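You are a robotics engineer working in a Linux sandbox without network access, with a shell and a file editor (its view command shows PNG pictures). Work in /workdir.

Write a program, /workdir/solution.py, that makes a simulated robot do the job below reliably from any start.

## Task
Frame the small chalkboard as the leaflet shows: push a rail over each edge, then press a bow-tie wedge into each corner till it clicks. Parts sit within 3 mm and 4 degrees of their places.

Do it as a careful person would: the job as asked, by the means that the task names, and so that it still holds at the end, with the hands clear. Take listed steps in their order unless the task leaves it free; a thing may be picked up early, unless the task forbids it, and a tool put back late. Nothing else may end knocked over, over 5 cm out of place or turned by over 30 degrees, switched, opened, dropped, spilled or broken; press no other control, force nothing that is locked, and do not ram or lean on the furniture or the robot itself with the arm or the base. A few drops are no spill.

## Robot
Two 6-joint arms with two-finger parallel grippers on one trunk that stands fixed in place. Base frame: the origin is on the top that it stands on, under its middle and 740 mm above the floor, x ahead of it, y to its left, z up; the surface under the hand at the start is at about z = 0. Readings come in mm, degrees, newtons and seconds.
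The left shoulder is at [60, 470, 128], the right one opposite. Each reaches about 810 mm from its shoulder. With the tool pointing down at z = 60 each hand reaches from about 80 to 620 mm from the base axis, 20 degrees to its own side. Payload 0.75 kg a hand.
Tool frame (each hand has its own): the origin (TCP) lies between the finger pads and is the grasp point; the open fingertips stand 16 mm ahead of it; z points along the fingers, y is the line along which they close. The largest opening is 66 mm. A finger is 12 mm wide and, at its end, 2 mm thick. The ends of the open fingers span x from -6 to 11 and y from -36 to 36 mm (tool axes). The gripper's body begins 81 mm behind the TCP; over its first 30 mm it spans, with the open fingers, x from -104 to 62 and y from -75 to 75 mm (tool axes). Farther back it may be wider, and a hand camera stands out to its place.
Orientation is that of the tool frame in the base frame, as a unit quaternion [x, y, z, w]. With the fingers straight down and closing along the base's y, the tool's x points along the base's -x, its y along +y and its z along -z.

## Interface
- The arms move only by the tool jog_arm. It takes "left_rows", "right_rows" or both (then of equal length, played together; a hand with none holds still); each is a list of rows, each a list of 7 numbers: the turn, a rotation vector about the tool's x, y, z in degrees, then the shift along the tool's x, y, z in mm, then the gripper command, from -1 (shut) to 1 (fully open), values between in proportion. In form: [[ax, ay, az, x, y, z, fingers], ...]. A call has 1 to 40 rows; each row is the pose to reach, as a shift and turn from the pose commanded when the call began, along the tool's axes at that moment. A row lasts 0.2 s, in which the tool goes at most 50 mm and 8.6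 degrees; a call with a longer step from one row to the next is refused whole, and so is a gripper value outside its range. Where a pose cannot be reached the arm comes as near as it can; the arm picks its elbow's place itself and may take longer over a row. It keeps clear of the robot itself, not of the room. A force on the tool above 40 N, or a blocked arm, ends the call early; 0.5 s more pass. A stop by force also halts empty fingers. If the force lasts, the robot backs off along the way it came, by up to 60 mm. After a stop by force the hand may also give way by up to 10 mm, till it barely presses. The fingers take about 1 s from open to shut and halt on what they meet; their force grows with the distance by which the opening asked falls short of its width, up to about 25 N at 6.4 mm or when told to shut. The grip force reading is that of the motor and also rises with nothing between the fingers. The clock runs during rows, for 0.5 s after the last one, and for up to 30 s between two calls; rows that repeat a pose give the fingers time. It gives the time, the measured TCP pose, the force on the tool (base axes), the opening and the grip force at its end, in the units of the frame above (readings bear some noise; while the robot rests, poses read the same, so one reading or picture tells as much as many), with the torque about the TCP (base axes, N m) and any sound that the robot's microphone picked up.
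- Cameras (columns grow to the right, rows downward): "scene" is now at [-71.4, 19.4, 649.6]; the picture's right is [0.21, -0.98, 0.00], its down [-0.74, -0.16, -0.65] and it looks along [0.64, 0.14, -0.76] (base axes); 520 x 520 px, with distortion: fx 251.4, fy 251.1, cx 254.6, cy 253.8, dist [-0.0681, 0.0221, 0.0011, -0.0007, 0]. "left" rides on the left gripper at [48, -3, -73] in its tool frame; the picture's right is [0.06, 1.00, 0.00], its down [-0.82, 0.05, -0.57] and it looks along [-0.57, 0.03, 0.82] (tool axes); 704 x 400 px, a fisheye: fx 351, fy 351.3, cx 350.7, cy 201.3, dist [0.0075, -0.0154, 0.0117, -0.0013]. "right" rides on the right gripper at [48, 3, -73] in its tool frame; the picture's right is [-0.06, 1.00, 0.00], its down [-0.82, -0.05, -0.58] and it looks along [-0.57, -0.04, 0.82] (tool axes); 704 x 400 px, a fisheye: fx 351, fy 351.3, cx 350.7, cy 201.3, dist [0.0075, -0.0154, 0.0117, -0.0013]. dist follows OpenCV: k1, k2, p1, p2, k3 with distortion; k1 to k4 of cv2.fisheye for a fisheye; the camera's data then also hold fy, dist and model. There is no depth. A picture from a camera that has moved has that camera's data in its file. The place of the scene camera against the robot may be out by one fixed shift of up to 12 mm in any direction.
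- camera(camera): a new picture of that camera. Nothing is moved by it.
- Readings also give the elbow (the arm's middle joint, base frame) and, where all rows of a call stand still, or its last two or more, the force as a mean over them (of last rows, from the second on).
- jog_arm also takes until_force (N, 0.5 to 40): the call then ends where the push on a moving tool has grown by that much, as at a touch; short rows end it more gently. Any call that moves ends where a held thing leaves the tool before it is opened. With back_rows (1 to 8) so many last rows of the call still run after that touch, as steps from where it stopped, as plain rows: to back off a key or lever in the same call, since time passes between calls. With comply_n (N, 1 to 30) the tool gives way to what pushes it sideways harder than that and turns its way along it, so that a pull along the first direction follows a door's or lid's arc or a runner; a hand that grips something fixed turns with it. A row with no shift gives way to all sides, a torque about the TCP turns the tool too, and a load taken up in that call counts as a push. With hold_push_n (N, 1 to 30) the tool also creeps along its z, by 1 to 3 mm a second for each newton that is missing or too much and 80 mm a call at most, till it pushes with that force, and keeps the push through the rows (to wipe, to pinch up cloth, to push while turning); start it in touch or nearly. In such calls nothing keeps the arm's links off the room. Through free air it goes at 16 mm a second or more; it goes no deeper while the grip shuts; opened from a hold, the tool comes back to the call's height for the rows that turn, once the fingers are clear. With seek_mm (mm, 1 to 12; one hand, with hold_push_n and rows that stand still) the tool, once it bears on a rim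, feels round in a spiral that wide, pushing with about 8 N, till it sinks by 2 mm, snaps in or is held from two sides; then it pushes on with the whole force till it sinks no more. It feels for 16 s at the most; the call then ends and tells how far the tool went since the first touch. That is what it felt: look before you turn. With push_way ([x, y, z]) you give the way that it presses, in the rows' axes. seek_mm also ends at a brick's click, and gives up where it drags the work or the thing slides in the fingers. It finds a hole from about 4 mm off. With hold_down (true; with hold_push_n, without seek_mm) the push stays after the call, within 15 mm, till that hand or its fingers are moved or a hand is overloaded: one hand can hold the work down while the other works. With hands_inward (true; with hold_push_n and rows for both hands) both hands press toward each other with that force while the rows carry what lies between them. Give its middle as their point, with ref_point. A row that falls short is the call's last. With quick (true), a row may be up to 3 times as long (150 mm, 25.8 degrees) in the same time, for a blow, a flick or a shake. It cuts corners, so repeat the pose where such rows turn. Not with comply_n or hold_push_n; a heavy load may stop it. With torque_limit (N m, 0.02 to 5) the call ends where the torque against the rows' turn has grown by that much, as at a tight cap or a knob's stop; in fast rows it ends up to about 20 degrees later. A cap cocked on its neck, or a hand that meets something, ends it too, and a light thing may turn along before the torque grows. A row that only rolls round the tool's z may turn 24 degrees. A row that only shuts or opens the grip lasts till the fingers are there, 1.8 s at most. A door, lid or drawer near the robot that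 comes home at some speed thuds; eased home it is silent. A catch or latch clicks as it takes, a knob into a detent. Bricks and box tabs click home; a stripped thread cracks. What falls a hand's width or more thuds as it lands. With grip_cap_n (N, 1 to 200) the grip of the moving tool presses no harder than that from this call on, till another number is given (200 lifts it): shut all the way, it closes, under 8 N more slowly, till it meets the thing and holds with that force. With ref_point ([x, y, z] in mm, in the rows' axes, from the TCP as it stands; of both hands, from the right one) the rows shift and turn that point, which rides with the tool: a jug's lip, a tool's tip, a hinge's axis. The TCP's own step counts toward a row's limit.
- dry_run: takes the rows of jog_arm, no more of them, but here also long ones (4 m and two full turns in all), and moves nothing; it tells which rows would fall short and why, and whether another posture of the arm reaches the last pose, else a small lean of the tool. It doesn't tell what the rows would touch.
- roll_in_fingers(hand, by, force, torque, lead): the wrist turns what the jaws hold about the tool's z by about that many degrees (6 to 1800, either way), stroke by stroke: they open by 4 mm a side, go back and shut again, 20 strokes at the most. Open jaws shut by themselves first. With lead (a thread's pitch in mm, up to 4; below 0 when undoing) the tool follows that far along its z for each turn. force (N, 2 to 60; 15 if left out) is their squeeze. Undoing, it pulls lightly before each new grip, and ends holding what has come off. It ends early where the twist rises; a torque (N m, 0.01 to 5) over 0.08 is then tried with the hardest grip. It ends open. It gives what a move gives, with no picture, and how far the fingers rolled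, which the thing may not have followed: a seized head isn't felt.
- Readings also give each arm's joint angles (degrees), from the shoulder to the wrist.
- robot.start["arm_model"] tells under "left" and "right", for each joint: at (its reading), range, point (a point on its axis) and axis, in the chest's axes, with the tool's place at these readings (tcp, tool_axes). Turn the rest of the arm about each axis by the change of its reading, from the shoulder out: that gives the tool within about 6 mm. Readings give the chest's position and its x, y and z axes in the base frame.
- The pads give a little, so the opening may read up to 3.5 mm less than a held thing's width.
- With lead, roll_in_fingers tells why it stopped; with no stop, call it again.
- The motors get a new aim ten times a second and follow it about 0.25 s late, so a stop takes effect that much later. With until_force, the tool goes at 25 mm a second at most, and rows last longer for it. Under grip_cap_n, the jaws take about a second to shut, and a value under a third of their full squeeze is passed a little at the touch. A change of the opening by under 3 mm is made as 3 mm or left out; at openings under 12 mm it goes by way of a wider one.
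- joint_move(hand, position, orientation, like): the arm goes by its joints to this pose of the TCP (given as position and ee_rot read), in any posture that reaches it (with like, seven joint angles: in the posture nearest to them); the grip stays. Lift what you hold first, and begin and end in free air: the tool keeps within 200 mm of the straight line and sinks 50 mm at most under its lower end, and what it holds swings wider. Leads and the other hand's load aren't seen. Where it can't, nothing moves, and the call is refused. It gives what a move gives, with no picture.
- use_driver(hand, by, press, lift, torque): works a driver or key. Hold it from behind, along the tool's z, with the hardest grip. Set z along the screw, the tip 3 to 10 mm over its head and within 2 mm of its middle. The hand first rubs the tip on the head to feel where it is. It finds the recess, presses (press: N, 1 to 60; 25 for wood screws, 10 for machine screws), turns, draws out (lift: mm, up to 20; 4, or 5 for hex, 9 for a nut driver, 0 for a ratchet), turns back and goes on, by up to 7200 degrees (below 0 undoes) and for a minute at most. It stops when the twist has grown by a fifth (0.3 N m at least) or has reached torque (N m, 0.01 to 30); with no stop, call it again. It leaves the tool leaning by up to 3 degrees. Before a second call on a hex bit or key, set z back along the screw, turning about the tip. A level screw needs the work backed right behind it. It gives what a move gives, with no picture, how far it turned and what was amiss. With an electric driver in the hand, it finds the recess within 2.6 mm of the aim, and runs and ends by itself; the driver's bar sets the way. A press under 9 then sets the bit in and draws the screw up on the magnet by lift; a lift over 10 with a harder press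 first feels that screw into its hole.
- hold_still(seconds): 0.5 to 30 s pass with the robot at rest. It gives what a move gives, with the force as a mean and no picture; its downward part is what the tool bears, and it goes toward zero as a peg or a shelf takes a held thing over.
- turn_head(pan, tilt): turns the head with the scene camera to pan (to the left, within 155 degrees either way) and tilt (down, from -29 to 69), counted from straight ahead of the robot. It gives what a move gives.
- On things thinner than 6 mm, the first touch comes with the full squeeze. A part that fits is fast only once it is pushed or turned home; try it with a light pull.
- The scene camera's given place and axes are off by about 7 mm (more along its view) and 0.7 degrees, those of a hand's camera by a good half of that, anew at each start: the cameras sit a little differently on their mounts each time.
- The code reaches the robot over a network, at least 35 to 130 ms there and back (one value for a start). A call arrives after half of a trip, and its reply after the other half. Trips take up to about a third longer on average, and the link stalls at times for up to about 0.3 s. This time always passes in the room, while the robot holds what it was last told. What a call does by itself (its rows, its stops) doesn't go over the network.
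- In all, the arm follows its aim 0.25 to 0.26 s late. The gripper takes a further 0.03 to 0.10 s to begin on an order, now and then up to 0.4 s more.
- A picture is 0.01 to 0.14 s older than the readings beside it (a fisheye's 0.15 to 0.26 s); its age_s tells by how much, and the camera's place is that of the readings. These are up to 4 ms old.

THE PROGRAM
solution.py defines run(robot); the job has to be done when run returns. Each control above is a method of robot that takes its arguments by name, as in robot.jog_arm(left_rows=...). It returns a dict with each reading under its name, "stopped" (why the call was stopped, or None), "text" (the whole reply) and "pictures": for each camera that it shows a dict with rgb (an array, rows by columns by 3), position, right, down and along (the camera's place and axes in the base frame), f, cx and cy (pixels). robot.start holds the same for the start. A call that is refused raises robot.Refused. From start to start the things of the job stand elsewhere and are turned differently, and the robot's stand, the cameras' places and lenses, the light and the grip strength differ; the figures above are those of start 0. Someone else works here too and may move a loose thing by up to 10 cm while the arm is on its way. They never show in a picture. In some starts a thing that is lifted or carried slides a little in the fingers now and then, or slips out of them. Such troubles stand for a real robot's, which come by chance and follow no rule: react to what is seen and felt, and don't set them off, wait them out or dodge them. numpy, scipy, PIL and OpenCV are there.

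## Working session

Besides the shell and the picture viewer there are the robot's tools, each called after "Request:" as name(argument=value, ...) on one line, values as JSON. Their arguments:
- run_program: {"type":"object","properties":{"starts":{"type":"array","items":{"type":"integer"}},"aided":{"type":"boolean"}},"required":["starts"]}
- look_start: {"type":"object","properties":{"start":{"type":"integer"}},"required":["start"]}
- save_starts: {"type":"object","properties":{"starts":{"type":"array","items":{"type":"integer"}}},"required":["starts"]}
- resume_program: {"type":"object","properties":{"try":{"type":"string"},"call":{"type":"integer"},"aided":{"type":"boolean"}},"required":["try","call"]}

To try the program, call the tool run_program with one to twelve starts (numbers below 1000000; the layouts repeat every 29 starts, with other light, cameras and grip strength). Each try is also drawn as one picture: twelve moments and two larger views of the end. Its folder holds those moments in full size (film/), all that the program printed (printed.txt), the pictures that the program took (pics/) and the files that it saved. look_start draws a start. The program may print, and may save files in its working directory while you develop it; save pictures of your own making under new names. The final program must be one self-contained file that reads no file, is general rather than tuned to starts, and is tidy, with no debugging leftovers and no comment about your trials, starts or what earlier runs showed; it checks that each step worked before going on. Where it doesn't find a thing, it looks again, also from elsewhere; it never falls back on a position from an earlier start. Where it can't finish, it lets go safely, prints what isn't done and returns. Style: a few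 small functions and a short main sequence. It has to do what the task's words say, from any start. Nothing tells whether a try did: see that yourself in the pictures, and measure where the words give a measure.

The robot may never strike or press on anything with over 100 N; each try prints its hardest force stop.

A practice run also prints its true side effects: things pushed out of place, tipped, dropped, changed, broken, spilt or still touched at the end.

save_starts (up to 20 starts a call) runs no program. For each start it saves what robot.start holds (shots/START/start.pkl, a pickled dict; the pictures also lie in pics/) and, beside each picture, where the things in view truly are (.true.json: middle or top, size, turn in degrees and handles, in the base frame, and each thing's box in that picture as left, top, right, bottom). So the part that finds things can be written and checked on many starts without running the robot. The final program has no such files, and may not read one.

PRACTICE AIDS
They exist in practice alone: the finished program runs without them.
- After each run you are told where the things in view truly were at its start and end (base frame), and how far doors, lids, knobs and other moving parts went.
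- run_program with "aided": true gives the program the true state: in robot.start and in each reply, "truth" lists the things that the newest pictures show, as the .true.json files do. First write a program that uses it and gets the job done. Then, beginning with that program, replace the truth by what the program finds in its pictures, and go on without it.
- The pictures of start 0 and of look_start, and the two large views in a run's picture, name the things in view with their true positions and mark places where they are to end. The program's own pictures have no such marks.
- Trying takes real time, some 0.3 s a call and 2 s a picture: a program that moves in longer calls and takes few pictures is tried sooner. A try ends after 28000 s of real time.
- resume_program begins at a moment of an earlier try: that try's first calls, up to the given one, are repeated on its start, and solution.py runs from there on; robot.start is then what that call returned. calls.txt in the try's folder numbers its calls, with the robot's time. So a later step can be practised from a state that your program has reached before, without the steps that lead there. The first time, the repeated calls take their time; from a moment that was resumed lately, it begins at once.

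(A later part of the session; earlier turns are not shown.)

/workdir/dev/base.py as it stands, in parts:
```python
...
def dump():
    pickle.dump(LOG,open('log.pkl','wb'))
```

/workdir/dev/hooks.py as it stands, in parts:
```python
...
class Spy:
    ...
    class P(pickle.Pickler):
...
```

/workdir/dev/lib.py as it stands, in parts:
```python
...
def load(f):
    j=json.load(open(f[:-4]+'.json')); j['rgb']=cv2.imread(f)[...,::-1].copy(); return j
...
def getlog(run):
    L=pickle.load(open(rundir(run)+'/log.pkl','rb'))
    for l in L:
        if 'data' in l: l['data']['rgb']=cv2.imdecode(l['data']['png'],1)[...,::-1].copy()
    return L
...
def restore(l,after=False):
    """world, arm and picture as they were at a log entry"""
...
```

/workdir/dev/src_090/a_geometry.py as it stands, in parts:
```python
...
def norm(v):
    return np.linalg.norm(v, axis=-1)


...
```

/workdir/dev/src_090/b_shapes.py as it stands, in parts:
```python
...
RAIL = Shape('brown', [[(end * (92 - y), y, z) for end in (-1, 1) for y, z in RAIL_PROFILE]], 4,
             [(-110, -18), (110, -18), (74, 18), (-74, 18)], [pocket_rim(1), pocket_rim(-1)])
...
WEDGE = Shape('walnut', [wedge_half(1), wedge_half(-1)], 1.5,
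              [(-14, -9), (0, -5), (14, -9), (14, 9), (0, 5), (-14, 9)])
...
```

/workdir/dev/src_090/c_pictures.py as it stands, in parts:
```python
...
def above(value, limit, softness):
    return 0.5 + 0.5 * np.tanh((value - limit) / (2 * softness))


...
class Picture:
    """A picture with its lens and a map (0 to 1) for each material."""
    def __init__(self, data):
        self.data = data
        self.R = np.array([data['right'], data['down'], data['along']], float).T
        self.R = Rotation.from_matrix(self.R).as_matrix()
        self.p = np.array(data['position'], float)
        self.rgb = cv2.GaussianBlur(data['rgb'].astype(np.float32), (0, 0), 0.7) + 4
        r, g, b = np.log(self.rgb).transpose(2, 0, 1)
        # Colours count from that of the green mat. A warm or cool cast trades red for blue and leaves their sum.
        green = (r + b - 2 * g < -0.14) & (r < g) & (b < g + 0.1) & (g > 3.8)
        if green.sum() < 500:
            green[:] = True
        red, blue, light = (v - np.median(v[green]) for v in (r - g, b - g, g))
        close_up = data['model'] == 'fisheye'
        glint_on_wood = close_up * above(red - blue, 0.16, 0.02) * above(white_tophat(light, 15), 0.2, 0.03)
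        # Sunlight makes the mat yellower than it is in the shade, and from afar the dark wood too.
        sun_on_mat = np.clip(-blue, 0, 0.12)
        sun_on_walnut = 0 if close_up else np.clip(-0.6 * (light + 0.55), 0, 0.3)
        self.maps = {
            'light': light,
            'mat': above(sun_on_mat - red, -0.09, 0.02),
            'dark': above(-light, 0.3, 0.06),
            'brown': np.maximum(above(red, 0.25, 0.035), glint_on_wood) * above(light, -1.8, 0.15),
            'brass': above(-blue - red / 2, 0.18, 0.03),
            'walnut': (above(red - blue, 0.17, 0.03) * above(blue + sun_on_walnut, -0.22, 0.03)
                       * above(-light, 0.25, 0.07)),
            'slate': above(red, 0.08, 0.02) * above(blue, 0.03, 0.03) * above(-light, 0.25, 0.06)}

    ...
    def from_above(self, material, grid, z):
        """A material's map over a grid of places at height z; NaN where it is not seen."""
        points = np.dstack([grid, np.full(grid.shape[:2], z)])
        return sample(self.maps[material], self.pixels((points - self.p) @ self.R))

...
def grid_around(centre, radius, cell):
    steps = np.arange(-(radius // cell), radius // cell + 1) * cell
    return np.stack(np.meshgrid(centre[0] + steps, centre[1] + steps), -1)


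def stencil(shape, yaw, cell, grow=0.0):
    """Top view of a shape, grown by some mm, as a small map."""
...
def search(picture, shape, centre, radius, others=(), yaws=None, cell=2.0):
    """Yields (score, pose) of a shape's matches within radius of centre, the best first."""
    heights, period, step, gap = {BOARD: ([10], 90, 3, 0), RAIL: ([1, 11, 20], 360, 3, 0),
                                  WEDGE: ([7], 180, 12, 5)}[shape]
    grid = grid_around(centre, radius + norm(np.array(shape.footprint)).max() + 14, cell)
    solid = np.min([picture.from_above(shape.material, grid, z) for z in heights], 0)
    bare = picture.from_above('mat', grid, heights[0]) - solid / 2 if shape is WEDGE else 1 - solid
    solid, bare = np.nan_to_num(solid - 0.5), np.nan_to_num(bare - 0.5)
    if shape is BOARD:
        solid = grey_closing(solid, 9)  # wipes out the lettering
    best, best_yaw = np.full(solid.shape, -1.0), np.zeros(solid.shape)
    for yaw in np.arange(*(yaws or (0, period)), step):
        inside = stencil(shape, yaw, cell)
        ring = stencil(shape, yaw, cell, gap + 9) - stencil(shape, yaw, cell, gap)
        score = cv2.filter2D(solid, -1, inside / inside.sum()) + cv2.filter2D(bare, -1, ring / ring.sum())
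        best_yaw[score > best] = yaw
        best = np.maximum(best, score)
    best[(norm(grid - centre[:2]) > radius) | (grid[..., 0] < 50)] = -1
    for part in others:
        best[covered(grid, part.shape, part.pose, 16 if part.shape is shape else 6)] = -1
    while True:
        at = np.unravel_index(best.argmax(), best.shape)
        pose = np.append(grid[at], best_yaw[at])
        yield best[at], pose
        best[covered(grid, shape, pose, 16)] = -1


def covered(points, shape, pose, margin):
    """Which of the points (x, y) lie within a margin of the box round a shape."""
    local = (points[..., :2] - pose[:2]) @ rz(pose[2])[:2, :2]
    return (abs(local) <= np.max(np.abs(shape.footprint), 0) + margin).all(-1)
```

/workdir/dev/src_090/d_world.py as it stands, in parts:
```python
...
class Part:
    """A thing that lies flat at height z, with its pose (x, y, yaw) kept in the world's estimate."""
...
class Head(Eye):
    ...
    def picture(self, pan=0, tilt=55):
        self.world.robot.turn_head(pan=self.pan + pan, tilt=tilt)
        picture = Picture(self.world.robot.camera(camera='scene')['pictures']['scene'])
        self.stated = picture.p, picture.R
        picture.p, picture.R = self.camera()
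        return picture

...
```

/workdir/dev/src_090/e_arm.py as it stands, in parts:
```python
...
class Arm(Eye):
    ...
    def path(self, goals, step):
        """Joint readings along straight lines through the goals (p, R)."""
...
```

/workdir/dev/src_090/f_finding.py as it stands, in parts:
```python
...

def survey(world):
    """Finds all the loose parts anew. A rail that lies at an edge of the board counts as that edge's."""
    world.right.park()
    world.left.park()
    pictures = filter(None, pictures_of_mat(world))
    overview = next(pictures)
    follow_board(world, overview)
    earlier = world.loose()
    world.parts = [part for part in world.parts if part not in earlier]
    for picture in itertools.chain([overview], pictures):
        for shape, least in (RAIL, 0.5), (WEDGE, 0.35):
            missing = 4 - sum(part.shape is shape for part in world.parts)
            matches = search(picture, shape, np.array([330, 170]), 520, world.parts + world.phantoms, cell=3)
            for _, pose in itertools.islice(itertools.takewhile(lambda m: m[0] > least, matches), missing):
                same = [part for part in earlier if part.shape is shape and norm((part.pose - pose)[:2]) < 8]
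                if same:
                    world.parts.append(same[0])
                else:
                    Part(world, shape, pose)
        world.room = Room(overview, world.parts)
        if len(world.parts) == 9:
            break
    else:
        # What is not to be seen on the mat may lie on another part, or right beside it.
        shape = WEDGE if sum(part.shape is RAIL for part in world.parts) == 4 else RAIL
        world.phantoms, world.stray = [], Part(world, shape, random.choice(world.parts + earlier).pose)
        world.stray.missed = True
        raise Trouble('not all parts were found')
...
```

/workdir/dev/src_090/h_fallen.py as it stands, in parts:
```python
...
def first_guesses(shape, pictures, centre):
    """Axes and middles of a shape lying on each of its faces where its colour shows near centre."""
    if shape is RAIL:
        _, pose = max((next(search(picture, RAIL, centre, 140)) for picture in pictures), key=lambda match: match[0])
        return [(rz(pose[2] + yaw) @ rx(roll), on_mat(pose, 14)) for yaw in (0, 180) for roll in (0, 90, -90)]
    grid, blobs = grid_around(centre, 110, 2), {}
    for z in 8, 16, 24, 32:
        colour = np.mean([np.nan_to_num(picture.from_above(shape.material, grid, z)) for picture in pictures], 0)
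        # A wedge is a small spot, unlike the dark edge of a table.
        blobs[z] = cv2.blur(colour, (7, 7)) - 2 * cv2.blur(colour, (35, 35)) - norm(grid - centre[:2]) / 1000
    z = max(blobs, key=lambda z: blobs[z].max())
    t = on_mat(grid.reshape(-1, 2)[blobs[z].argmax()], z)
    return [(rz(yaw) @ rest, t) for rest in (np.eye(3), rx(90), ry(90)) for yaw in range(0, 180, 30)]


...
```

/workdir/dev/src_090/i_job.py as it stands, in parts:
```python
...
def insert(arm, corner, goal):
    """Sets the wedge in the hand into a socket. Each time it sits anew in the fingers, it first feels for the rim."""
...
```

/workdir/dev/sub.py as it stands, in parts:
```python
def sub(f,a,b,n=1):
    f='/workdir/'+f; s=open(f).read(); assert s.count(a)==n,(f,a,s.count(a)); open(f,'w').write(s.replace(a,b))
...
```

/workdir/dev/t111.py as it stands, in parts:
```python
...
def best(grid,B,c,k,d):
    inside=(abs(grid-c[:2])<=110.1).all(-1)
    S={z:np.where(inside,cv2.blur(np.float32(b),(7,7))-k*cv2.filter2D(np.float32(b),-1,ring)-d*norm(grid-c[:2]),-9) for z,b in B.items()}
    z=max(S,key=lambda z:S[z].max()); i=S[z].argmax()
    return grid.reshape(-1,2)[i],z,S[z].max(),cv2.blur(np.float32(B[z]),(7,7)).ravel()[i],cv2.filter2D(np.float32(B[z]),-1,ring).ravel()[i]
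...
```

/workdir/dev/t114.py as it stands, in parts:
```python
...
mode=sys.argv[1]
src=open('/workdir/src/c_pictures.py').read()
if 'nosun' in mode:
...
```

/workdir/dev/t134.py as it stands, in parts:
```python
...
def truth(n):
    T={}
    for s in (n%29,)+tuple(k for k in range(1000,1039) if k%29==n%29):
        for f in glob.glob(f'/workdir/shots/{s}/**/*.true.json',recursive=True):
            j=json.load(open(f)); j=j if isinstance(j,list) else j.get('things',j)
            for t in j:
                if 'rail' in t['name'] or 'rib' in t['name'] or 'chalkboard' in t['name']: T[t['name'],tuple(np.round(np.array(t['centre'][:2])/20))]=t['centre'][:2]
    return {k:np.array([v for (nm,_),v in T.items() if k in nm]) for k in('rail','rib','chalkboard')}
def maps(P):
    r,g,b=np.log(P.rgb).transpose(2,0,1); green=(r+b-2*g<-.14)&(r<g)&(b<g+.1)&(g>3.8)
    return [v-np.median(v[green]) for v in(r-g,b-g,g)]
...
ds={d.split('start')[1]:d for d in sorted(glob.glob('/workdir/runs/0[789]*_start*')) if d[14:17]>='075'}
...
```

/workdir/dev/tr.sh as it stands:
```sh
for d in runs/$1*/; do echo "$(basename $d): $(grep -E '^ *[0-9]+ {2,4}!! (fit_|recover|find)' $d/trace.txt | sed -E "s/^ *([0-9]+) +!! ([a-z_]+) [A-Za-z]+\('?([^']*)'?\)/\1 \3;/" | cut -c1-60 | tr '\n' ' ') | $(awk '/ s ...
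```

```bash
cd /workdir/dev && cat > t135.py <<'E'
from t134 import *
def scores(P):
    """best rail matches for several ways of scoring"""
    red,blue,light=maps(P); B=P.maps['brown']; cell=4
    P.maps['o']=above(red,.7,.04)*above(light,-.6,.1); P.maps['w']=B*above(red-blue,.36,.04)
    c=np.array([330,170]); grid=grid_around(c,520+125,cell); out=[]
    top={m:np.min([P.from_above(m,grid,z) for z in(1,11,20)],0) for m in('brown','w')}
    near=maximum_filter(np.nan_to_num(P.from_above('o',grid,11)),13)
    for m in('brown','w'):
        solid,bare=np.nan_to_num(top[m]-.5),np.nan_to_num(.5-top[m]); best=np.full(solid.shape,-1.); by=0*best
        for yaw in range(0,360,6):
            i=stencil(RAIL,yaw,cell); r=stencil(RAIL,yaw,cell,9)-i
            s=cv2.filter2D(solid,-1,i/i.sum())+cv2.filter2D(bare,-1,r/r.sum()); by[s>best]=yaw; best=np.maximum(best,s)
        best[(norm(grid-c)>520)|(grid[...,0]<50)]=-1; ms=[]
        for _ in range(8):
            at=np.unravel_index(best.argmax(),best.shape); p=np.append(grid[at],by[at])
            ms.append([best[at],*p,np.nanmax(np.append(P.from_above('o',grid,11)[covered(grid,RAIL,p,12)],0)),near[covered(grid,RAIL,p,0)].mean()]); best[covered(grid,RAIL,p,16)]=-1
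        out.append(ms)
    return np.array(out)
def one(d):
    fs=sorted(glob.glob(d+'/pics/*scene.png'),key=lambda f:int(os.path.basename(f).split('_')[0]))
    if len(fs)>2: return d[14:17]+'/'+d.split('start')[1],scores(Picture(load(fs[1])))
if __name__=='__main__':
    with Pool(2) as p: R=[r for r in p.map(one,list(ds.values()),2) if r]
    pickle.dump(R,open('t135.pkl','wb'))
E
cat > t136.py <<'E'
from t134 import *
R=pickle.load(open('t135.pkl','rb')); TT={}
for j in range(2):
    real,rack,other=[],[],[]
    for run,M in R:
        n=int(run.split('/')[1])%29; T=TT.setdefault(n,truth(n))
        if not len(T['rib']) or not len(T['rail']): continue
        for t in T['rail']:
            ms=[m for m in M[j] if norm(m[1:3]-t)<40]; real.append(np.append(ms[0] if ms else np.zeros(6),int(run.split('/')[1])))
        for m in M[j]:
            if norm(T['rail']-m[1:3]).min()>=60: (rack if norm(T['rib']-m[1:3]).min()<75 else other).append(np.append(m,int(run.split('/')[1])))
    real,rack,other=map(np.array,(real,rack,other))
    print(j,len(real),'real low',np.sort(real[:,0])[:12],'med %.2f'%np.median(real[:,0]),'orange max',np.sort(real[:,4])[-3:],np.sort(real[:,5])[-3:])
    k=rack[:,0]>.3; print('  rack top',np.sort(rack[:,0])[-6:],'orange min',np.sort(rack[k,4])[:5],np.sort(rack[k,5])[:5])
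    print('  other top',other[np.argsort(-other[:,0])[:5]][:,[0,1,2,6]].round(2).tolist())
E
time OMP_NUM_THREADS=1 python t135.py && python t136.py
```

```text
0 396 real low [0.48 0.52 0.52 0.56 0.59 0.6  0.6  0.61 0.61 0.64 0.65 0.67] med 0.77 orange max [0.04 0.04 0.07] [0.02 0.02 0.03]
  rack top [0.43 0.43 0.43 0.43 0.43 0.43] orange min [0.78 0.79 0.79 0.8  0.81] [0.52 0.55 0.56 0.57 0.6 ]
  other top [[0.45, 514.0, -310.0, 179.0], [0.45, 546.0, -294.0, 167.0], [0.44, 634.0, 6.0, 115.0], [0.43, 514.0, -290.0, 196.0], [0.43, 510.0, -314.0, 150.0]]
1 396 real low [0.53 0.56 0.57 0.6  0.62 0.63 0.66 0.66 0.66 0.67 0.69 0.7 ] med 0.78 orange max [0.04 0.04 0.07] [0.02 0.02 0.03]
  rack top [0.44 0.44 0.44 0.44 0.44 0.44] orange min [0.78 0.79 0.79 0.81 0.81] [0.53 0.55 0.55 0.56 0.57]
  other top [[0.5, 622.0, -26.0, 210.0], [0.5, 626.0, 150.0, 80.0], [0.49, 618.0, 66.0, 80.0], [0.49, 518.0, -270.0, 80.0], [0.48, 502.0, -282.0, 138.0]]
real	2m0.474s
user	3m26.732s
sys	0m6.577s
```

```bash
cd /workdir && python - <<'E'
import sys; sys.path.insert(0,'dev')
from sub import *
sub('src/c_pictures.py',"""            'brass': above""","""            'orange': above(red, 0.7, 0.04) * above(light, -0.6, 0.1),
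            'brass': above""")
sub('src/c_pictures.py',"""    best[(norm(grid - centre[:2]) > radius) | (grid[..., 0] < 50)] = -1
""","""    if shape is RAIL:
        # The rack of the next kit is of the same wood, but it holds orange pieces.
        best -= 4 * cv2.blur(np.nan_to_num(picture.from_above('orange', grid, 11)), (int(90 / cell),) * 2)
    best[(norm(grid - centre[:2]) > radius) | (grid[..., 0] < 50)] = -1
""")
sub('src/f_finding.py',"""def survey(world):
""","""def gather(world, picture, earlier):
    \"\"\"Adds the missing parts that a picture shows. Where one lay earlier, a weaker match will do.\"\"\"
    for shape, least in (RAIL, 0.5), (WEDGE, 0.35):
        for score, pose in search(picture, shape, np.array([330, 170]), 520, world.parts + world.phantoms, cell=3):
            if score < 0.7 * least or sum(part.shape is shape for part in world.parts) == 4:
                break
            same = [part for part in earlier if part.shape is shape and norm((part.pose - pose)[:2]) < 8]
            if same:
                world.parts.append(same[0])
            elif score > least:
                Part(world, shape, pose)


def survey(world):
""")
sub('src/f_finding.py',"""        for shape, least in (RAIL, 0.5), (WEDGE, 0.35):
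            missing = 4 - sum(part.shape is shape for part in world.parts)
            matches = search(picture, shape, np.array([330, 170]), 520, world.parts + world.phantoms, cell=3)
            for _, pose in itertools.islice(itertools.takewhile(lambda m: m[0] > least, matches), missing):
                same = [part for part in earlier if part.shape is shape and norm((part.pose - pose)[:2]) < 8]
                if same:
                    world.parts.append(same[0])
                else:
                    Part(world, shape, pose)
        world.room""","""        gather(world, picture, earlier)
        world.room""")
E
cd dev; cat > t137.py <<'E'
from t134 import *
def rack(P,T):
    c=T['rib'].mean(0); a=next(search(P,RAIL,c,75,cell=3))[0]; P.maps['orange']*=0
    return round(float(next(search(P,RAIL,c,75,cell=3))[0]),2),round(float(a),2)
H=[];A=[]
for d in list(ds.values())[::6]+['/workdir/runs/088_start192']:
    T=truth(int(d.split('start')[1]))
    fs=sorted(glob.glob(d+'/pics/*scene.png'),key=lambda f:int(os.path.basename(f).split('_')[0]))
    if len(T['rib']): H+=[rack(Picture(load(f)),T) for f in (fs[1],fs[-1])]
H=np.array(H); print('head rack before',np.sort(H[:,0])[-4:],'after',np.sort(H[:,1])[-4:],len(H))
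T=truth(210)
for l in getlog('91/210'):
    if l['tag']=='survey' and l['arm']=='right': print('hand',l['call'],rack(restore(l)[2],T))
pen=[]
for run,c,s,r,l in pickle.load(open('railset.pkl','rb')):
    if r=='True':
        l['data']['rgb']=cv2.imdecode(l['data']['png'],1)[...,::-1].copy(); W,A,P=restore(l)
        part=[p for p in W.parts if p.slot==l['parts1'][0][1]][0]
        pen.append((round(float(4*np.nan_to_num(P.from_above('orange',grid_around(part.pose,45,2),11)).mean()),2),run,c))
print('penalty on real rails',sorted(pen)[-4:],len(pen))
E
time python t137.py
```

```text
head rack before [0.42 0.42 0.42 0.51] after [0.11 0.11 0.11 0.11] 36
hand 174 (0.42, -0.05)
penalty on real rails [(0.0, '088/198', 157), (0.0, '088/198', 238), (0.0, '088/198', 362), (0.0, '088/80', 139)] 157
real	0m46.776s
user	0m44.769s
sys	0m0.554s
```

```bash
cd /workdir && python - <<'E'
import sys; sys.path.insert(0,'dev')
from sub import *
sub('src/f_finding.py',"""        for score, pose in search(picture, shape, np.array([330, 170]), 520, world.parts + world.phantoms, cell=3):
            if score < 0.7 * least or sum(part.shape is shape for part in world.parts) == 4:
                break
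""","""        matches = search(picture, shape, np.array([330, 170]), 520, world.parts + world.phantoms, cell=3)
        while sum(part.shape is shape for part in world.parts) < 4:
            score, pose = next(matches)
            if score < 0.7 * least:
                break
""")
E
rm -rf dev/src_092 && cp -r src dev/src_092 && ./build.sh dev/hooks.py | head -1
```

```text
1844 solution.py
Exception ignored on flushing sys.stdout:
BrokenPipeError: [Errno 32] Broken pipe
```

Request:
run_program(starts=[210,211,212,213,214,215,216,217,218,219,220,221])

```text
start 210: the program ran to its end; ended at 1631 s after 921 calls; force stops 0; side effects: none; picture: runs/092_start210/film.png
truly, at the start (base frame, mm): grooved frame rail middle [371.0, 390.0, 11.0], turned -172.0 degrees; grooved frame rail middle [488.0, 62.0, 11.0], turned -89.0 degrees; grooved frame rail middle [388.0, -133.0, 11.0], turned 5.0 degrees; grooved frame rail middle [150.0, 181.0, 11.0], turned 163.0 degrees; bow-tie wedge middle [251.0, 501.0, 7.0], turned 103.0 degrees; bow-tie wedge middle [528.0, 386.0, 7.0], turned -70.0 degrees; bow-tie wedge middle [256.0, -196.0, 7.0], turned 103.0 degrees; bow-tie wedge middle [300.0, -38.0, 7.0], turned -145.0 degrees; small lettered chalkboard middle [360.0, 125.0, 8.0], turned -90.0 degrees; pumpkin rib middle [300.0, -349.0, 67.0], turned 90.0 degrees; pumpkin rib middle [365.0, -349.0, 67.0], turned 90.0 degrees; frame leaflet middle [619.0, 125.0, 133.0], turned -90.0 degrees; lantern roof middle [285.0, 672.0, 34.0], turned -88.0 degrees; pumpkin rib middle [430.0, -349.0, 67.0], turned 90.0 degrees; mug middle [635.0, 685.0, 48.0], turned 60.0 degrees; grooved corner post middle [380.0, 800.0, 70.0], turned 90.0 degrees
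truly, at the end (base frame, mm): grooved frame rail middle [360.0, 215.0, 11.0], turned -180.0 degrees; grooved frame rail middle [362.0, 30.0, 11.0], turned 0.0 degrees; grooved frame rail middle [453.0, 123.0, 11.0], turned 91.0 degrees; grooved frame rail middle [269.0, 122.0, 11.0], turned -89.0 degrees; bow-tie wedge middle [272.0, 32.0, 20.0], turned -90.0 degrees; bow-tie wedge middle [452.0, 33.0, 20.0], turned 0.0 degrees; bow-tie wedge middle [270.0, 212.0, 20.0], turned -180.0 degrees; bow-tie wedge middle [451.0, 213.0, 20.0], turned -89.0 degrees; pumpkin rib middle [300.0, -349.0, 67.0], turned 90.0 degrees; pumpkin rib middle [365.0, -349.0, 67.0], turned 90.0 degrees; pumpkin rib middle [430.0, -349.0, 67.0], turned 90.0 degrees; slotted oak stand middle [365.0, -535.0, 64.0], turned -90.0 degrees; lantern roof middle [285.0, 672.0, 34.0], turned -88.0 degrees; carrying ring middle [150.0, 730.0, 24.0], turned -60.0 degrees; grooved corner post middle [310.0, 800.0, 70.0], turned 0.0 degrees; grooved corner post middle [380.0, 800.0, 70.0], turned 90.0 degrees
The chalkboard is framed.
cpu 71.375187208 calls 921 pics 126

start 211: the program ran to its end; ended at 1273 s after 743 calls; force stops 0; side effects: none; picture: runs/092_start211/film.png
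truly, at the start (base frame, mm): grooved frame rail middle [437.0, 385.0, 11.0], turned -180.0 degrees; grooved frame rail middle [343.0, -78.0, 11.0], turned 2.0 degrees; grooved frame rail middle [296.0, -190.0, 11.0], turned 29.0 degrees; grooved frame rail middle [367.0, 329.0, 11.0], turned -179.0 degrees; bow-tie wedge middle [222.0, 124.0, 7.0], turned 5.0 degrees; bow-tie wedge middle [458.0, 264.0, 7.0], turned 75.0 degrees; bow-tie wedge middle [486.0, -216.0, 7.0], turned -161.0 degrees; bow-tie wedge middle [163.0, 49.0, 7.0], turned 40.0 degrees; small lettered chalkboard middle [360.0, 125.0, 8.0], turned -90.0 degrees; pumpkin rib middle [365.0, -349.0, 67.0], turned 90.0 degrees; pumpkin rib middle [300.0, -349.0, 67.0], turned 90.0 degrees; pumpkin rib middle [430.0, -349.0, 67.0], turned 90.0 degrees; frame leaflet middle [611.0, 131.0, 133.0], turned -91.0 degrees
truly, at the end (base frame, mm): grooved frame rail middle [361.0, 217.0, 11.0], turned 180.0 degrees; grooved frame rail middle [360.0, 33.0, 11.0], turned 0.0 degrees; grooved frame rail middle [268.0, 126.0, 11.0], turned -90.0 degrees; grooved frame rail middle [453.0, 124.0, 11.0], turned 90.0 degrees; bow-tie wedge middle [451.0, 214.0, 20.0], turned 90.0 degrees; bow-tie wedge middle [450.0, 34.0, 20.0], turned -1.0 degrees; bow-tie wedge middle [271.0, 216.0, 20.0], turned 0.0 degrees; bow-tie wedge middle [270.0, 36.0, 20.0], turned -91.0 degrees; pumpkin rib middle [300.0, -349.0, 67.0], turned 90.0 degrees; pumpkin rib middle [365.0, -349.0, 67.0], turned 90.0 degrees; pumpkin rib middle [430.0, -349.0, 67.0], turned 90.0 degrees; slotted oak stand middle [365.0, -535.0, 64.0], turned -90.0 degrees; lantern roof middle [285.0, 672.0, 34.0], turned -88.0 degrees; grooved corner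 post middle [380.0, 800.0, 70.0], turned 90.0 degrees; pumpkin leaflet middle [619.0, -535.0, 133.0], turned -90.0 degrees
The chalkboard is framed.
cpu 45.982946159 calls 743 pics 113

start 212: the program ran to its end; ended at 1351 s after 751 calls; force stops 0; side effects: none; picture: runs/092_start212/film.png
truly, at the start (base frame, mm): grooved frame rail middle [303.0, 445.0, 11.0], turned -52.0 degrees; grooved frame rail middle [256.0, -61.0, 11.0], turned -3.0 degrees; grooved frame rail middle [205.0, -130.0, 11.0], turned 1.0 degrees; grooved frame rail middle [260.0, 310.0, 11.0], turned 180.0 degrees; bow-tie wedge middle [317.0, 242.0, 7.0], turned -80.0 degrees; bow-tie wedge middle [111.0, 162.0, 7.0], turned -146.0 degrees; bow-tie wedge middle [145.0, 78.0, 7.0], turned -76.0 degrees; bow-tie wedge middle [319.0, -231.0, 7.0], turned 175.0 degrees; pumpkin leaflet middle [519.0, -535.0, 133.0], turned -90.0 degrees; pumpkin rib middle [330.0, -349.0, 67.0], turned 90.0 degrees; pumpkin rib middle [265.0, -349.0, 67.0], turned 90.0 degrees; slotted oak stand middle [265.0, -535.0, 64.0], turned -90.0 degrees; pumpkin rib middle [200.0, -349.0, 67.0], turned 90.0 degrees; lantern roof middle [185.0, 672.0, 34.0], turned -88.0 degrees; mug middle [535.0, 685.0, 48.0], turned 60.0 degrees; grooved corner post middle [280.0, 800.0, 70.0], turned 90.0 degrees
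truly, at the end (base frame, mm): grooved frame rail middle [261.0, 218.0, 11.0], turned -180.0 degrees; grooved frame rail middle [262.0, 34.0, 11.0], turned 0.0 degrees; grooved frame rail middle [170.0, 125.0, 11.0], turned -90.0 degrees; grooved frame rail middle [353.0, 126.0, 11.0], turned 90.0 degrees; bow-tie wedge middle [351.0, 216.0, 20.0], turned -90.0 degrees; bow-tie wedge middle [172.0, 35.0, 20.0], turned 90.0 degrees; bow-tie wedge middle [352.0, 36.0, 20.0], turned 0.0 degrees; bow-tie wedge middle [171.0, 215.0, 20.0], turned 0.0 degrees; pumpkin rib middle [265.0, -349.0, 67.0], turned 90.0 degrees; pumpkin rib middle [200.0, -349.0, 67.0], turned 90.0 degrees; pumpkin rib middle [330.0, -349.0, 67.0], turned 90.0 degrees; slotted oak stand middle [265.0, -535.0, 64.0], turned -90.0 degrees; lantern roof middle [185.0, 672.0, 34.0], turned -88.0 degrees; pumpkin leaflet middle [519.0, -535.0, 133.0], turned -90.0 degrees; grooved corner post middle [280.0, 800.0, 70.0], turned 90.0 degrees; grooved corner post middle [210.0, 800.0, 70.0], turned 0.0 degrees
The chalkboard is framed.
cpu 46.625778367 calls 751 pics 112

start 213: the program ran to its end; ended at 1493 s after 832 calls; force stops 0; side effects: none; picture: runs/092_start213/film.png
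truly, at the start (base frame, mm): grooved frame rail middle [349.0, 372.0, 11.0], turned 179.0 degrees; grooved frame rail middle [318.0, -7.0, 11.0], turned 8.0 degrees; grooved frame rail middle [268.0, -128.0, 11.0], turned 21.0 degrees; grooved frame rail middle [291.0, 273.0, 11.0], turned 176.0 degrees; bow-tie wedge middle [310.0, 448.0, 7.0], turned 104.0 degrees; bow-tie wedge middle [549.0, 482.0, 7.0], turned 7.0 degrees; bow-tie wedge middle [468.0, -190.0, 7.0], turned 50.0 degrees; bow-tie wedge middle [277.0, -222.0, 7.0], turned 29.0 degrees; small lettered chalkboard middle [360.0, 125.0, 8.0], turned -90.0 degrees; pumpkin rib middle [300.0, -349.0, 67.0], turned 90.0 degrees; pumpkin rib middle [365.0, -349.0, 67.0], turned 90.0 degrees; frame leaflet middle [619.0, 125.0, 133.0], turned -90.0 degrees; pumpkin rib middle [430.0, -349.0, 67.0], turned 90.0 degrees; lantern roof middle [285.0, 672.0, 34.0], turned -88.0 degrees
truly, at the end (base frame, mm): grooved frame rail middle [359.0, 219.0, 11.0], turned -180.0 degrees; grooved frame rail middle [268.0, 127.0, 11.0], turned -90.0 degrees; grooved frame rail middle [361.0, 35.0, 11.0], turned 0.0 degrees; grooved frame rail middle [452.0, 127.0, 11.0], turned 90.0 degrees; bow-tie wedge middle [270.0, 37.0, 20.0], turned -90.0 degrees; bow-tie wedge middle [451.0, 37.0, 20.0], turned 180.0 degrees; bow-tie wedge middle [450.0, 217.0, 20.0], turned 90.0 degrees; bow-tie wedge middle [269.0, 217.0, 20.0], turned -180.0 degrees; pumpkin rib middle [300.0, -349.0, 67.0], turned 90.0 degrees; pumpkin rib middle [365.0, -349.0, 67.0], turned 90.0 degrees; pumpkin rib middle [430.0, -349.0, 67.0], turned 90.0 degrees; slotted oak stand middle [365.0, -535.0, 64.0], turned -90.0 degrees; lantern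 roof middle [285.0, 672.0, 34.0], turned -88.0 degrees; carrying ring middle [150.0, 730.0, 24.0], turned -60.0 degrees; grooved corner post middle [310.0, 800.0, 70.0], turned 0.0 degrees; grooved corner post middle [380.0, 800.0, 70.0], turned 90.0 degrees
The chalkboard is framed.
cpu 50.426345815 calls 832 pics 122

start 214: the program ran to its end; ended at 1622 s after 887 calls; force stops 0; side effects: none; picture: runs/092_start214/film.png
truly, at the start (base frame, mm): grooved frame rail middle [280.0, 339.0, 11.0], turned -173.0 degrees; grooved frame rail middle [303.0, -33.0, 11.0], turned 163.0 degrees; grooved frame rail middle [359.0, -126.0, 11.0], turned -1.0 degrees; grooved frame rail middle [267.0, 268.0, 11.0], turned 1.0 degrees; bow-tie wedge middle [293.0, 425.0, 7.0], turned -18.0 degrees; bow-tie wedge middle [221.0, 422.0, 7.0], turned -142.0 degrees; bow-tie wedge middle [134.0, -201.0, 7.0], turned 55.0 degrees; bow-tie wedge middle [420.0, -200.0, 7.0], turned -12.0 degrees; small lettered chalkboard middle [360.0, 125.0, 8.0], turned -90.0 degrees; frame leaflet middle [594.0, 114.0, 133.0], turned -87.0 degrees; pumpkin rib middle [300.0, -349.0, 67.0], turned 90.0 degrees; pumpkin rib middle [365.0, -349.0, 67.0], turned 90.0 degrees; pumpkin rib middle [430.0, -349.0, 67.0], turned 90.0 degrees
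truly, at the end (base frame, mm): grooved frame rail middle [361.0, 218.0, 11.0], turned 180.0 degrees; grooved frame rail middle [269.0, 126.0, 11.0], turned -90.0 degrees; grooved frame rail middle [362.0, 33.0, 11.0], turned 0.0 degrees; grooved frame rail middle [454.0, 125.0, 11.0], turned 90.0 degrees; bow-tie wedge middle [271.0, 36.0, 20.0], turned -90.0 degrees; bow-tie wedge middle [452.0, 35.0, 20.0], turned 180.0 degrees; bow-tie wedge middle [271.0, 216.0, 20.0], turned 180.0 degrees; bow-tie wedge middle [451.0, 215.0, 20.0], turned 90.0 degrees; pumpkin rib middle [300.0, -349.0, 67.0], turned 90.0 degrees; pumpkin rib middle [365.0, -349.0, 67.0], turned 90.0 degrees; pumpkin rib middle [430.0, -349.0, 67.0], turned 90.0 degrees; slotted oak stand middle [365.0, -535.0, 64.0], turned -90.0 degrees; lantern roof middle [285.0, 672.0, 34.0], turned -88.0 degrees; carrying ring middle [150.0, 730.0, 24.0], turned -60.0 degrees; grooved corner post middle [310.0, 800.0, 70.0], turned 0.0 degrees; grooved corner post middle [380.0, 800.0, 70.0], turned 90.0 degrees
The chalkboard is framed.
cpu 59.268033353 calls 887 pics 123

start 215: the program ran to its end; ended at 1269 s after 732 calls; force stops 0; side effects: none; picture: runs/092_start215/film.png
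truly, at the start (base frame, mm): grooved frame rail middle [331.0, 423.0, 11.0], turned 174.0 degrees; grooved frame rail middle [309.0, -3.0, 11.0], turned 3.0 degrees; grooved frame rail middle [428.0, -98.0, 11.0], turned -11.0 degrees; grooved frame rail middle [142.0, 240.0, 11.0], turned -148.0 degrees; bow-tie wedge middle [279.0, 495.0, 7.0], turned 14.0 degrees; bow-tie wedge middle [525.0, 480.0, 7.0], turned 123.0 degrees; bow-tie wedge middle [508.0, -205.0, 7.0], turned 7.0 degrees; bow-tie wedge middle [343.0, -247.0, 7.0], turned -158.0 degrees; small lettered chalkboard middle [360.0, 125.0, 8.0], turned -90.0 degrees; pumpkin rib middle [365.0, -349.0, 67.0], turned 90.0 degrees; pumpkin rib middle [300.0, -349.0, 67.0], turned 90.0 degrees; frame leaflet middle [609.0, 181.0, 133.0], turned -94.0 degrees; pumpkin rib middle [430.0, -349.0, 67.0], turned 90.0 degrees
truly, at the end (base frame, mm): grooved frame rail middle [357.0, 218.0, 11.0], turned -179.0 degrees; grooved frame rail middle [266.0, 125.0, 11.0], turned -89.0 degrees; grooved frame rail middle [359.0, 33.0, 11.0], turned 0.0 degrees; grooved frame rail middle [450.0, 126.0, 11.0], turned 91.0 degrees; bow-tie wedge middle [269.0, 35.0, 20.0], turned -89.0 degrees; bow-tie wedge middle [449.0, 36.0, 20.0], turned -180.0 degrees; bow-tie wedge middle [447.0, 216.0, 20.0], turned 91.0 degrees; bow-tie wedge middle [267.0, 215.0, 20.0], turned 1.0 degrees; pumpkin rib middle [300.0, -349.0, 67.0], turned 90.0 degrees; pumpkin rib middle [365.0, -349.0, 67.0], turned 90.0 degrees; pumpkin rib middle [430.0, -349.0, 67.0], turned 90.0 degrees; slotted oak stand middle [365.0, -535.0, 64.0], turned -90.0 degrees; lantern roof middle [285.0, 672.0, 34.0], turned -88.0 degrees; carrying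 ring middle [150.0, 730.0, 24.0], turned -60.0 degrees; grooved corner post middle [310.0, 800.0, 70.0], turned 0.0 degrees; grooved corner post middle [380.0, 800.0, 70.0], turned 90.0 degrees
The chalkboard is framed.
cpu 42.384187039 calls 732 pics 99

start 216: the program ran to its end; ended at 2514 s after 1330 calls; force stops 0; side effects: none; picture: runs/092_start216/film.png
truly, at the start (base frame, mm): grooved frame rail middle [313.0, 392.0, 11.0], turned -167.0 degrees; grooved frame rail middle [315.0, -24.0, 11.0], turned 161.0 degrees; grooved frame rail middle [446.0, -115.0, 11.0], turned -1.0 degrees; grooved frame rail middle [249.0, 302.0, 11.0], turned 175.0 degrees; bow-tie wedge middle [182.0, 140.0, 7.0], turned 0.0 degrees; bow-tie wedge middle [483.0, 462.0, 7.0], turned -104.0 degrees; bow-tie wedge middle [287.0, -139.0, 7.0], turned 161.0 degrees; bow-tie wedge middle [380.0, -205.0, 7.0], turned 177.0 degrees; small lettered chalkboard middle [360.0, 125.0, 8.0], turned -90.0 degrees; frame leaflet middle [586.0, 185.0, 133.0], turned -90.0 degrees; pumpkin rib middle [365.0, -349.0, 67.0], turned 90.0 degrees; pumpkin rib middle [300.0, -349.0, 67.0], turned 90.0 degrees; pumpkin rib middle [430.0, -349.0, 67.0], turned 90.0 degrees
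truly, at the end (base frame, mm): grooved frame rail middle [364.0, 212.0, 11.0], turned -179.0 degrees; grooved frame rail middle [274.0, 118.0, 11.0], turned -89.0 degrees; grooved frame rail middle [368.0, 27.0, 11.0], turned 1.0 degrees; grooved frame rail middle [459.0, 121.0, 11.0], turned 91.0 degrees; bow-tie wedge middle [458.0, 31.0, 20.0], turned -179.0 degrees; bow-tie wedge middle [278.0, 28.0, 20.0], turned 91.0 degrees; bow-tie wedge middle [455.0, 211.0, 20.0], turned -89.0 degrees; bow-tie wedge middle [274.0, 208.0, 20.0], turned 1.0 degrees; pumpkin rib middle [300.0, -349.0, 67.0], turned 90.0 degrees; pumpkin rib middle [365.0, -349.0, 67.0], turned 90.0 degrees; pumpkin rib middle [430.0, -349.0, 67.0], turned 90.0 degrees; slotted oak stand middle [365.0, -535.0, 64.0], turned -90.0 degrees; lantern roof middle [285.0, 672.0, 34.0], turned -88.0 degrees; carrying ring middle [150.0, 730.0, 24.0], turned -60.0 degrees; grooved corner post middle [310.0, 800.0, 70.0], turned 0.0 degrees; grooved corner post middle [380.0, 800.0, 70.0], turned 90.0 degrees
The chalkboard is framed.
cpu 74.895741345 calls 1330 pics 178

start 217: the program ran to its end; ended at 1201 s after 697 calls; force stops 0; side effects: none; picture: runs/092_start217/film.png
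truly, at the start (base frame, mm): grooved frame rail middle [300.0, 372.0, 11.0], turned -176.0 degrees; grooved frame rail middle [373.0, -46.0, 11.0], turned 2.0 degrees; grooved frame rail middle [284.0, -119.0, 11.0], turned -2.0 degrees; grooved frame rail middle [298.0, 282.0, 11.0], turned 177.0 degrees; bow-tie wedge middle [468.0, 353.0, 7.0], turned 3.0 degrees; bow-tie wedge middle [191.0, 451.0, 7.0], turned -97.0 degrees; bow-tie wedge middle [507.0, -139.0, 7.0], turned 157.0 degrees; bow-tie wedge middle [361.0, -235.0, 7.0], turned 22.0 degrees; small lettered chalkboard middle [360.0, 125.0, 8.0], turned -90.0 degrees; pumpkin rib middle [365.0, -349.0, 67.0], turned 90.0 degrees; pumpkin rib middle [300.0, -349.0, 67.0], turned 90.0 degrees; pumpkin rib middle [430.0, -349.0, 67.0], turned 90.0 degrees; frame leaflet middle [602.0, 119.0, 133.0], turned -89.0 degrees
truly, at the end (base frame, mm): grooved frame rail middle [360.0, 217.0, 11.0], turned 180.0 degrees; grooved frame rail middle [360.0, 32.0, 11.0], turned 0.0 degrees; grooved frame rail middle [268.0, 125.0, 11.0], turned -90.0 degrees; grooved frame rail middle [452.0, 124.0, 11.0], turned 90.0 degrees; bow-tie wedge middle [270.0, 35.0, 20.0], turned -90.0 degrees; bow-tie wedge middle [450.0, 34.0, 20.0], turned 0.0 degrees; bow-tie wedge middle [451.0, 214.0, 20.0], turned -90.0 degrees; bow-tie wedge middle [270.0, 215.0, 20.0], turned -180.0 degrees; pumpkin rib middle [300.0, -349.0, 67.0], turned 90.0 degrees; pumpkin rib middle [365.0, -349.0, 67.0], turned 90.0 degrees; pumpkin rib middle [430.0, -349.0, 67.0], turned 90.0 degrees; slotted oak stand middle [365.0, -535.0, 64.0], turned -90.0 degrees; lantern roof middle [285.0, 672.0, 34.0], turned -88.0 degrees; carrying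 ring middle [150.0, 730.0, 24.0], turned -60.0 degrees; grooved corner post middle [310.0, 800.0, 70.0], turned 0.0 degrees; grooved corner post middle [380.0, 800.0, 70.0], turned 90.0 degrees
The chalkboard is framed.
cpu 47.821498118 calls 697 pics 100

start 218: the program ran to its end; ended at 1188 s after 723 calls; force stops 0; side effects: none; picture: runs/092_start218/film.png
truly, at the start (base frame, mm): grooved frame rail middle [292.0, 434.0, 11.0], turned 0.0 degrees; grooved frame rail middle [133.0, 138.0, 11.0], turned 79.0 degrees; grooved frame rail middle [185.0, -77.0, 11.0], turned -27.0 degrees; grooved frame rail middle [276.0, 352.0, 11.0], turned 170.0 degrees; bow-tie wedge middle [367.0, 559.0, 7.0], turned 114.0 degrees; bow-tie wedge middle [197.0, 512.0, 7.0], turned -101.0 degrees; bow-tie wedge middle [460.0, -121.0, 7.0], turned 63.0 degrees; bow-tie wedge middle [374.0, 22.0, 7.0], turned 145.0 degrees; small lettered chalkboard middle [310.0, 175.0, 8.0], turned -90.0 degrees; pumpkin rib middle [315.0, -299.0, 67.0], turned 90.0 degrees; pumpkin rib middle [250.0, -299.0, 67.0], turned 90.0 degrees; frame leaflet middle [542.0, 194.0, 133.0], turned -92.0 degrees; pumpkin rib middle [380.0, -299.0, 67.0], turned 90.0 degrees; lantern roof middle [235.0, 722.0, 34.0], turned -88.0 degrees
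truly, at the end (base frame, mm): grooved frame rail middle [315.0, 269.0, 11.0], turned 179.0 degrees; grooved frame rail middle [221.0, 179.0, 11.0], turned -91.0 degrees; grooved frame rail middle [312.0, 85.0, 11.0], turned -1.0 degrees; grooved frame rail middle [406.0, 175.0, 11.0], turned 89.0 degrees; bow-tie wedge middle [402.0, 85.0, 20.0], turned -1.0 degrees; bow-tie wedge middle [222.0, 89.0, 20.0], turned 89.0 degrees; bow-tie wedge middle [225.0, 269.0, 20.0], turned 180.0 degrees; bow-tie wedge middle [405.0, 265.0, 20.0], turned -91.0 degrees; pumpkin rib middle [250.0, -299.0, 67.0], turned 90.0 degrees; pumpkin rib middle [315.0, -299.0, 67.0], turned 90.0 degrees; pumpkin rib middle [380.0, -299.0, 67.0], turned 90.0 degrees; slotted oak stand middle [315.0, -485.0, 64.0], turned -90.0 degrees; lantern roof middle [235.0, 722.0, 34.0], turned -88.0 degrees; pumpkin leaflet middle [569.0, -485.0, 133.0], turned -90.0 degrees; small lettered chalkboard middle [313.0, 177.0, 8.0], turned -91.0 degrees; grooved corner post middle [260.0, 850.0, 70.0], turned 0.0 degrees
The chalkboard is framed.
cpu 45.284691324 calls 723 pics 106

start 219: the program ran to its end; ended at 1347 s after 760 calls; force stops 0; side effects: none; picture: runs/092_start219/film.png
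truly, at the start (base frame, mm): grooved frame rail middle [360.0, 380.0, 11.0], turned 180.0 degrees; grooved frame rail middle [323.0, -18.0, 11.0], turned 174.0 degrees; grooved frame rail middle [381.0, -121.0, 11.0], turned -10.0 degrees; grooved frame rail middle [380.0, 288.0, 11.0], turned -21.0 degrees; bow-tie wedge middle [203.0, 447.0, 7.0], turned 95.0 degrees; bow-tie wedge middle [424.0, 476.0, 7.0], turned -82.0 degrees; bow-tie wedge middle [296.0, -222.0, 7.0], turned -122.0 degrees; bow-tie wedge middle [566.0, -127.0, 7.0], turned -173.0 degrees; small lettered chalkboard middle [360.0, 125.0, 8.0], turned -90.0 degrees; frame leaflet middle [611.0, 119.0, 133.0], turned -89.0 degrees; pumpkin rib middle [300.0, -349.0, 67.0], turned 90.0 degrees; pumpkin rib middle [365.0, -349.0, 67.0], turned 90.0 degrees; lantern roof middle [285.0, 672.0, 34.0], turned -88.0 degrees; mug middle [635.0, 685.0, 48.0], turned 60.0 degrees
truly, at the end (base frame, mm): grooved frame rail middle [361.0, 220.0, 11.0], turned -179.0 degrees; grooved frame rail middle [270.0, 127.0, 11.0], turned -89.0 degrees; grooved frame rail middle [363.0, 36.0, 11.0], turned 1.0 degrees; grooved frame rail middle [454.0, 129.0, 11.0], turned 91.0 degrees; bow-tie wedge middle [273.0, 37.0, 20.0], turned -90.0 degrees; bow-tie wedge middle [453.0, 39.0, 20.0], turned 0.0 degrees; bow-tie wedge middle [271.0, 217.0, 20.0], turned 1.0 degrees; bow-tie wedge middle [451.0, 219.0, 20.0], turned -90.0 degrees; pumpkin rib middle [300.0, -349.0, 67.0], turned 90.0 degrees; pumpkin rib middle [365.0, -349.0, 67.0], turned 90.0 degrees; pumpkin rib middle [430.0, -349.0, 67.0], turned 90.0 degrees; slotted oak stand middle [365.0, -535.0, 64.0], turned -90.0 degrees; lantern roof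 middle [285.0, 672.0, 34.0], turned -88.0 degrees; carrying ring middle [150.0, 730.0, 24.0], turned -60.0 degrees; grooved corner post middle [310.0, 800.0, 70.0], turned 0.0 degrees; grooved corner post middle [380.0, 800.0, 70.0], turned 90.0 degrees
The chalkboard is framed.
cpu 49.535575636 calls 760 pics 104

start 220: the program ran to its end; ended at 1389 s after 742 calls; force stops 0; side effects: none; picture: runs/092_start220/film.png
truly, at the start (base frame, mm): grooved frame rail middle [327.0, 376.0, 11.0], turned 177.0 degrees; grooved frame rail middle [307.0, -3.0, 11.0], turned -173.0 degrees; grooved frame rail middle [338.0, -107.0, 11.0], turned -16.0 degrees; grooved frame rail middle [336.0, 318.0, 11.0], turned -180.0 degrees; bow-tie wedge middle [179.0, 159.0, 7.0], turned 72.0 degrees; bow-tie wedge middle [322.0, 446.0, 7.0], turned -35.0 degrees; bow-tie wedge middle [530.0, -89.0, 7.0], turned 88.0 degrees; bow-tie wedge middle [345.0, -277.0, 7.0], turned -168.0 degrees; small lettered chalkboard middle [360.0, 125.0, 8.0], turned -90.0 degrees; pumpkin rib middle [300.0, -349.0, 67.0], turned 90.0 degrees; pumpkin rib middle [365.0, -349.0, 67.0], turned 90.0 degrees; pumpkin rib middle [430.0, -349.0, 67.0], turned 90.0 degrees; frame leaflet middle [598.0, 184.0, 133.0], turned -93.0 degrees
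truly, at the end (base frame, mm): grooved frame rail middle [361.0, 219.0, 11.0], turned -180.0 degrees; grooved frame rail middle [269.0, 127.0, 11.0], turned -90.0 degrees; grooved frame rail middle [362.0, 35.0, 11.0], turned 0.0 degrees; grooved frame rail middle [453.0, 127.0, 11.0], turned 90.0 degrees; bow-tie wedge middle [452.0, 37.0, 20.0], turned -180.0 degrees; bow-tie wedge middle [272.0, 37.0, 20.0], turned -90.0 degrees; bow-tie wedge middle [451.0, 217.0, 20.0], turned 90.0 degrees; bow-tie wedge middle [271.0, 217.0, 20.0], turned 0.0 degrees; pumpkin rib middle [300.0, -349.0, 67.0], turned 90.0 degrees; pumpkin rib middle [365.0, -349.0, 67.0], turned 90.0 degrees; pumpkin rib middle [430.0, -349.0, 67.0], turned 90.0 degrees; slotted oak stand middle [365.0, -535.0, 64.0], turned -90.0 degrees; lantern roof middle [285.0, 672.0, 34.0], turned -88.0 degrees; carrying ring middle [150.0, 730.0, 24.0], turned -60.0 degrees; grooved corner post middle [310.0, 800.0, 70.0], turned 0.0 degrees; grooved corner post middle [380.0, 800.0, 70.0], turned 90.0 degrees
The chalkboard is framed.
cpu 49.460359539 calls 742 pics 101

start 221: the program ran to its end; ended at 1407 s after 818 calls; force stops 0; side effects: none; picture: runs/092_start221/film.png
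truly, at the start (base frame, mm): grooved frame rail middle [348.0, 401.0, 11.0], turned -172.0 degrees; grooved frame rail middle [297.0, -24.0, 11.0], turned -4.0 degrees; grooved frame rail middle [351.0, -112.0, 11.0], turned 4.0 degrees; grooved frame rail middle [279.0, 274.0, 11.0], turned 173.0 degrees; bow-tie wedge middle [331.0, 474.0, 7.0], turned 83.0 degrees; bow-tie wedge middle [451.0, 492.0, 7.0], turned -87.0 degrees; bow-tie wedge middle [290.0, -221.0, 7.0], turned -119.0 degrees; bow-tie wedge middle [228.0, 60.0, 7.0], turned 65.0 degrees; small lettered chalkboard middle [360.0, 125.0, 8.0], turned -90.0 degrees; pumpkin rib middle [300.0, -349.0, 67.0], turned 90.0 degrees; pumpkin rib middle [365.0, -349.0, 67.0], turned 90.0 degrees; frame leaflet middle [591.0, 212.0, 133.0], turned -93.0 degrees; pumpkin rib middle [430.0, -349.0, 67.0], turned 90.0 degrees
truly, at the end (base frame, mm): grooved frame rail middle [361.0, 216.0, 11.0], turned -180.0 degrees; grooved frame rail middle [269.0, 124.0, 11.0], turned -90.0 degrees; grooved frame rail middle [362.0, 32.0, 11.0], turned 0.0 degrees; grooved frame rail middle [453.0, 125.0, 11.0], turned 90.0 degrees; bow-tie wedge middle [272.0, 34.0, 20.0], turned -90.0 degrees; bow-tie wedge middle [452.0, 35.0, 20.0], turned 180.0 degrees; bow-tie wedge middle [271.0, 213.0, 20.0], turned 0.0 degrees; bow-tie wedge middle [451.0, 215.0, 20.0], turned 90.0 degrees; pumpkin rib middle [300.0, -349.0, 67.0], turned 90.0 degrees; pumpkin rib middle [365.0, -349.0, 67.0], turned 90.0 degrees; pumpkin rib middle [430.0, -349.0, 67.0], turned 90.0 degrees; slotted oak stand middle [365.0, -535.0, 64.0], turned -90.0 degrees; lantern roof middle [285.0, 672.0, 34.0], turned -88.0 degrees; carrying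 ring middle [150.0, 730.0, 24.0], turned -60.0 degrees; grooved corner post middle [310.0, 800.0, 70.0], turned 0.0 degrees; grooved corner post middle [380.0, 800.0, 70.0], turned 90.0 degrees
The chalkboard is framed.
cpu 52.362087686 calls 818 pics 120
```

```bash
cd /workdir; bash dev/tr.sh 092 | cut -d'|' -f1 | cut -c1-230
```

```text
092_start210: 151 a part is not where it was; 439 the rails do not meet in a corner; 552 the rails do not meet in a corner;  
092_start211:  
092_start212:  
092_start213: 435 the rails do not meet in a corner;  
092_start214: 174 a part slipped out of the fingers; 464 a part slipped out of the fingers;  
092_start215:  
092_start216: 516 a part slipped out of the fingers; 881 a wedge did not click; 995 the rails do not meet in a corner; 1046 the fingers met something beside a part; 1063 the fingers met something beside a part; 1102 the fingers me
092_start217: 49 a part is not where it was;  
092_start218:  
092_start219: 32 a part is not where it was;  
092_start220: 368 a part slipped out of the fingers;  
092_start221: 146 a part is not where it was;  
```

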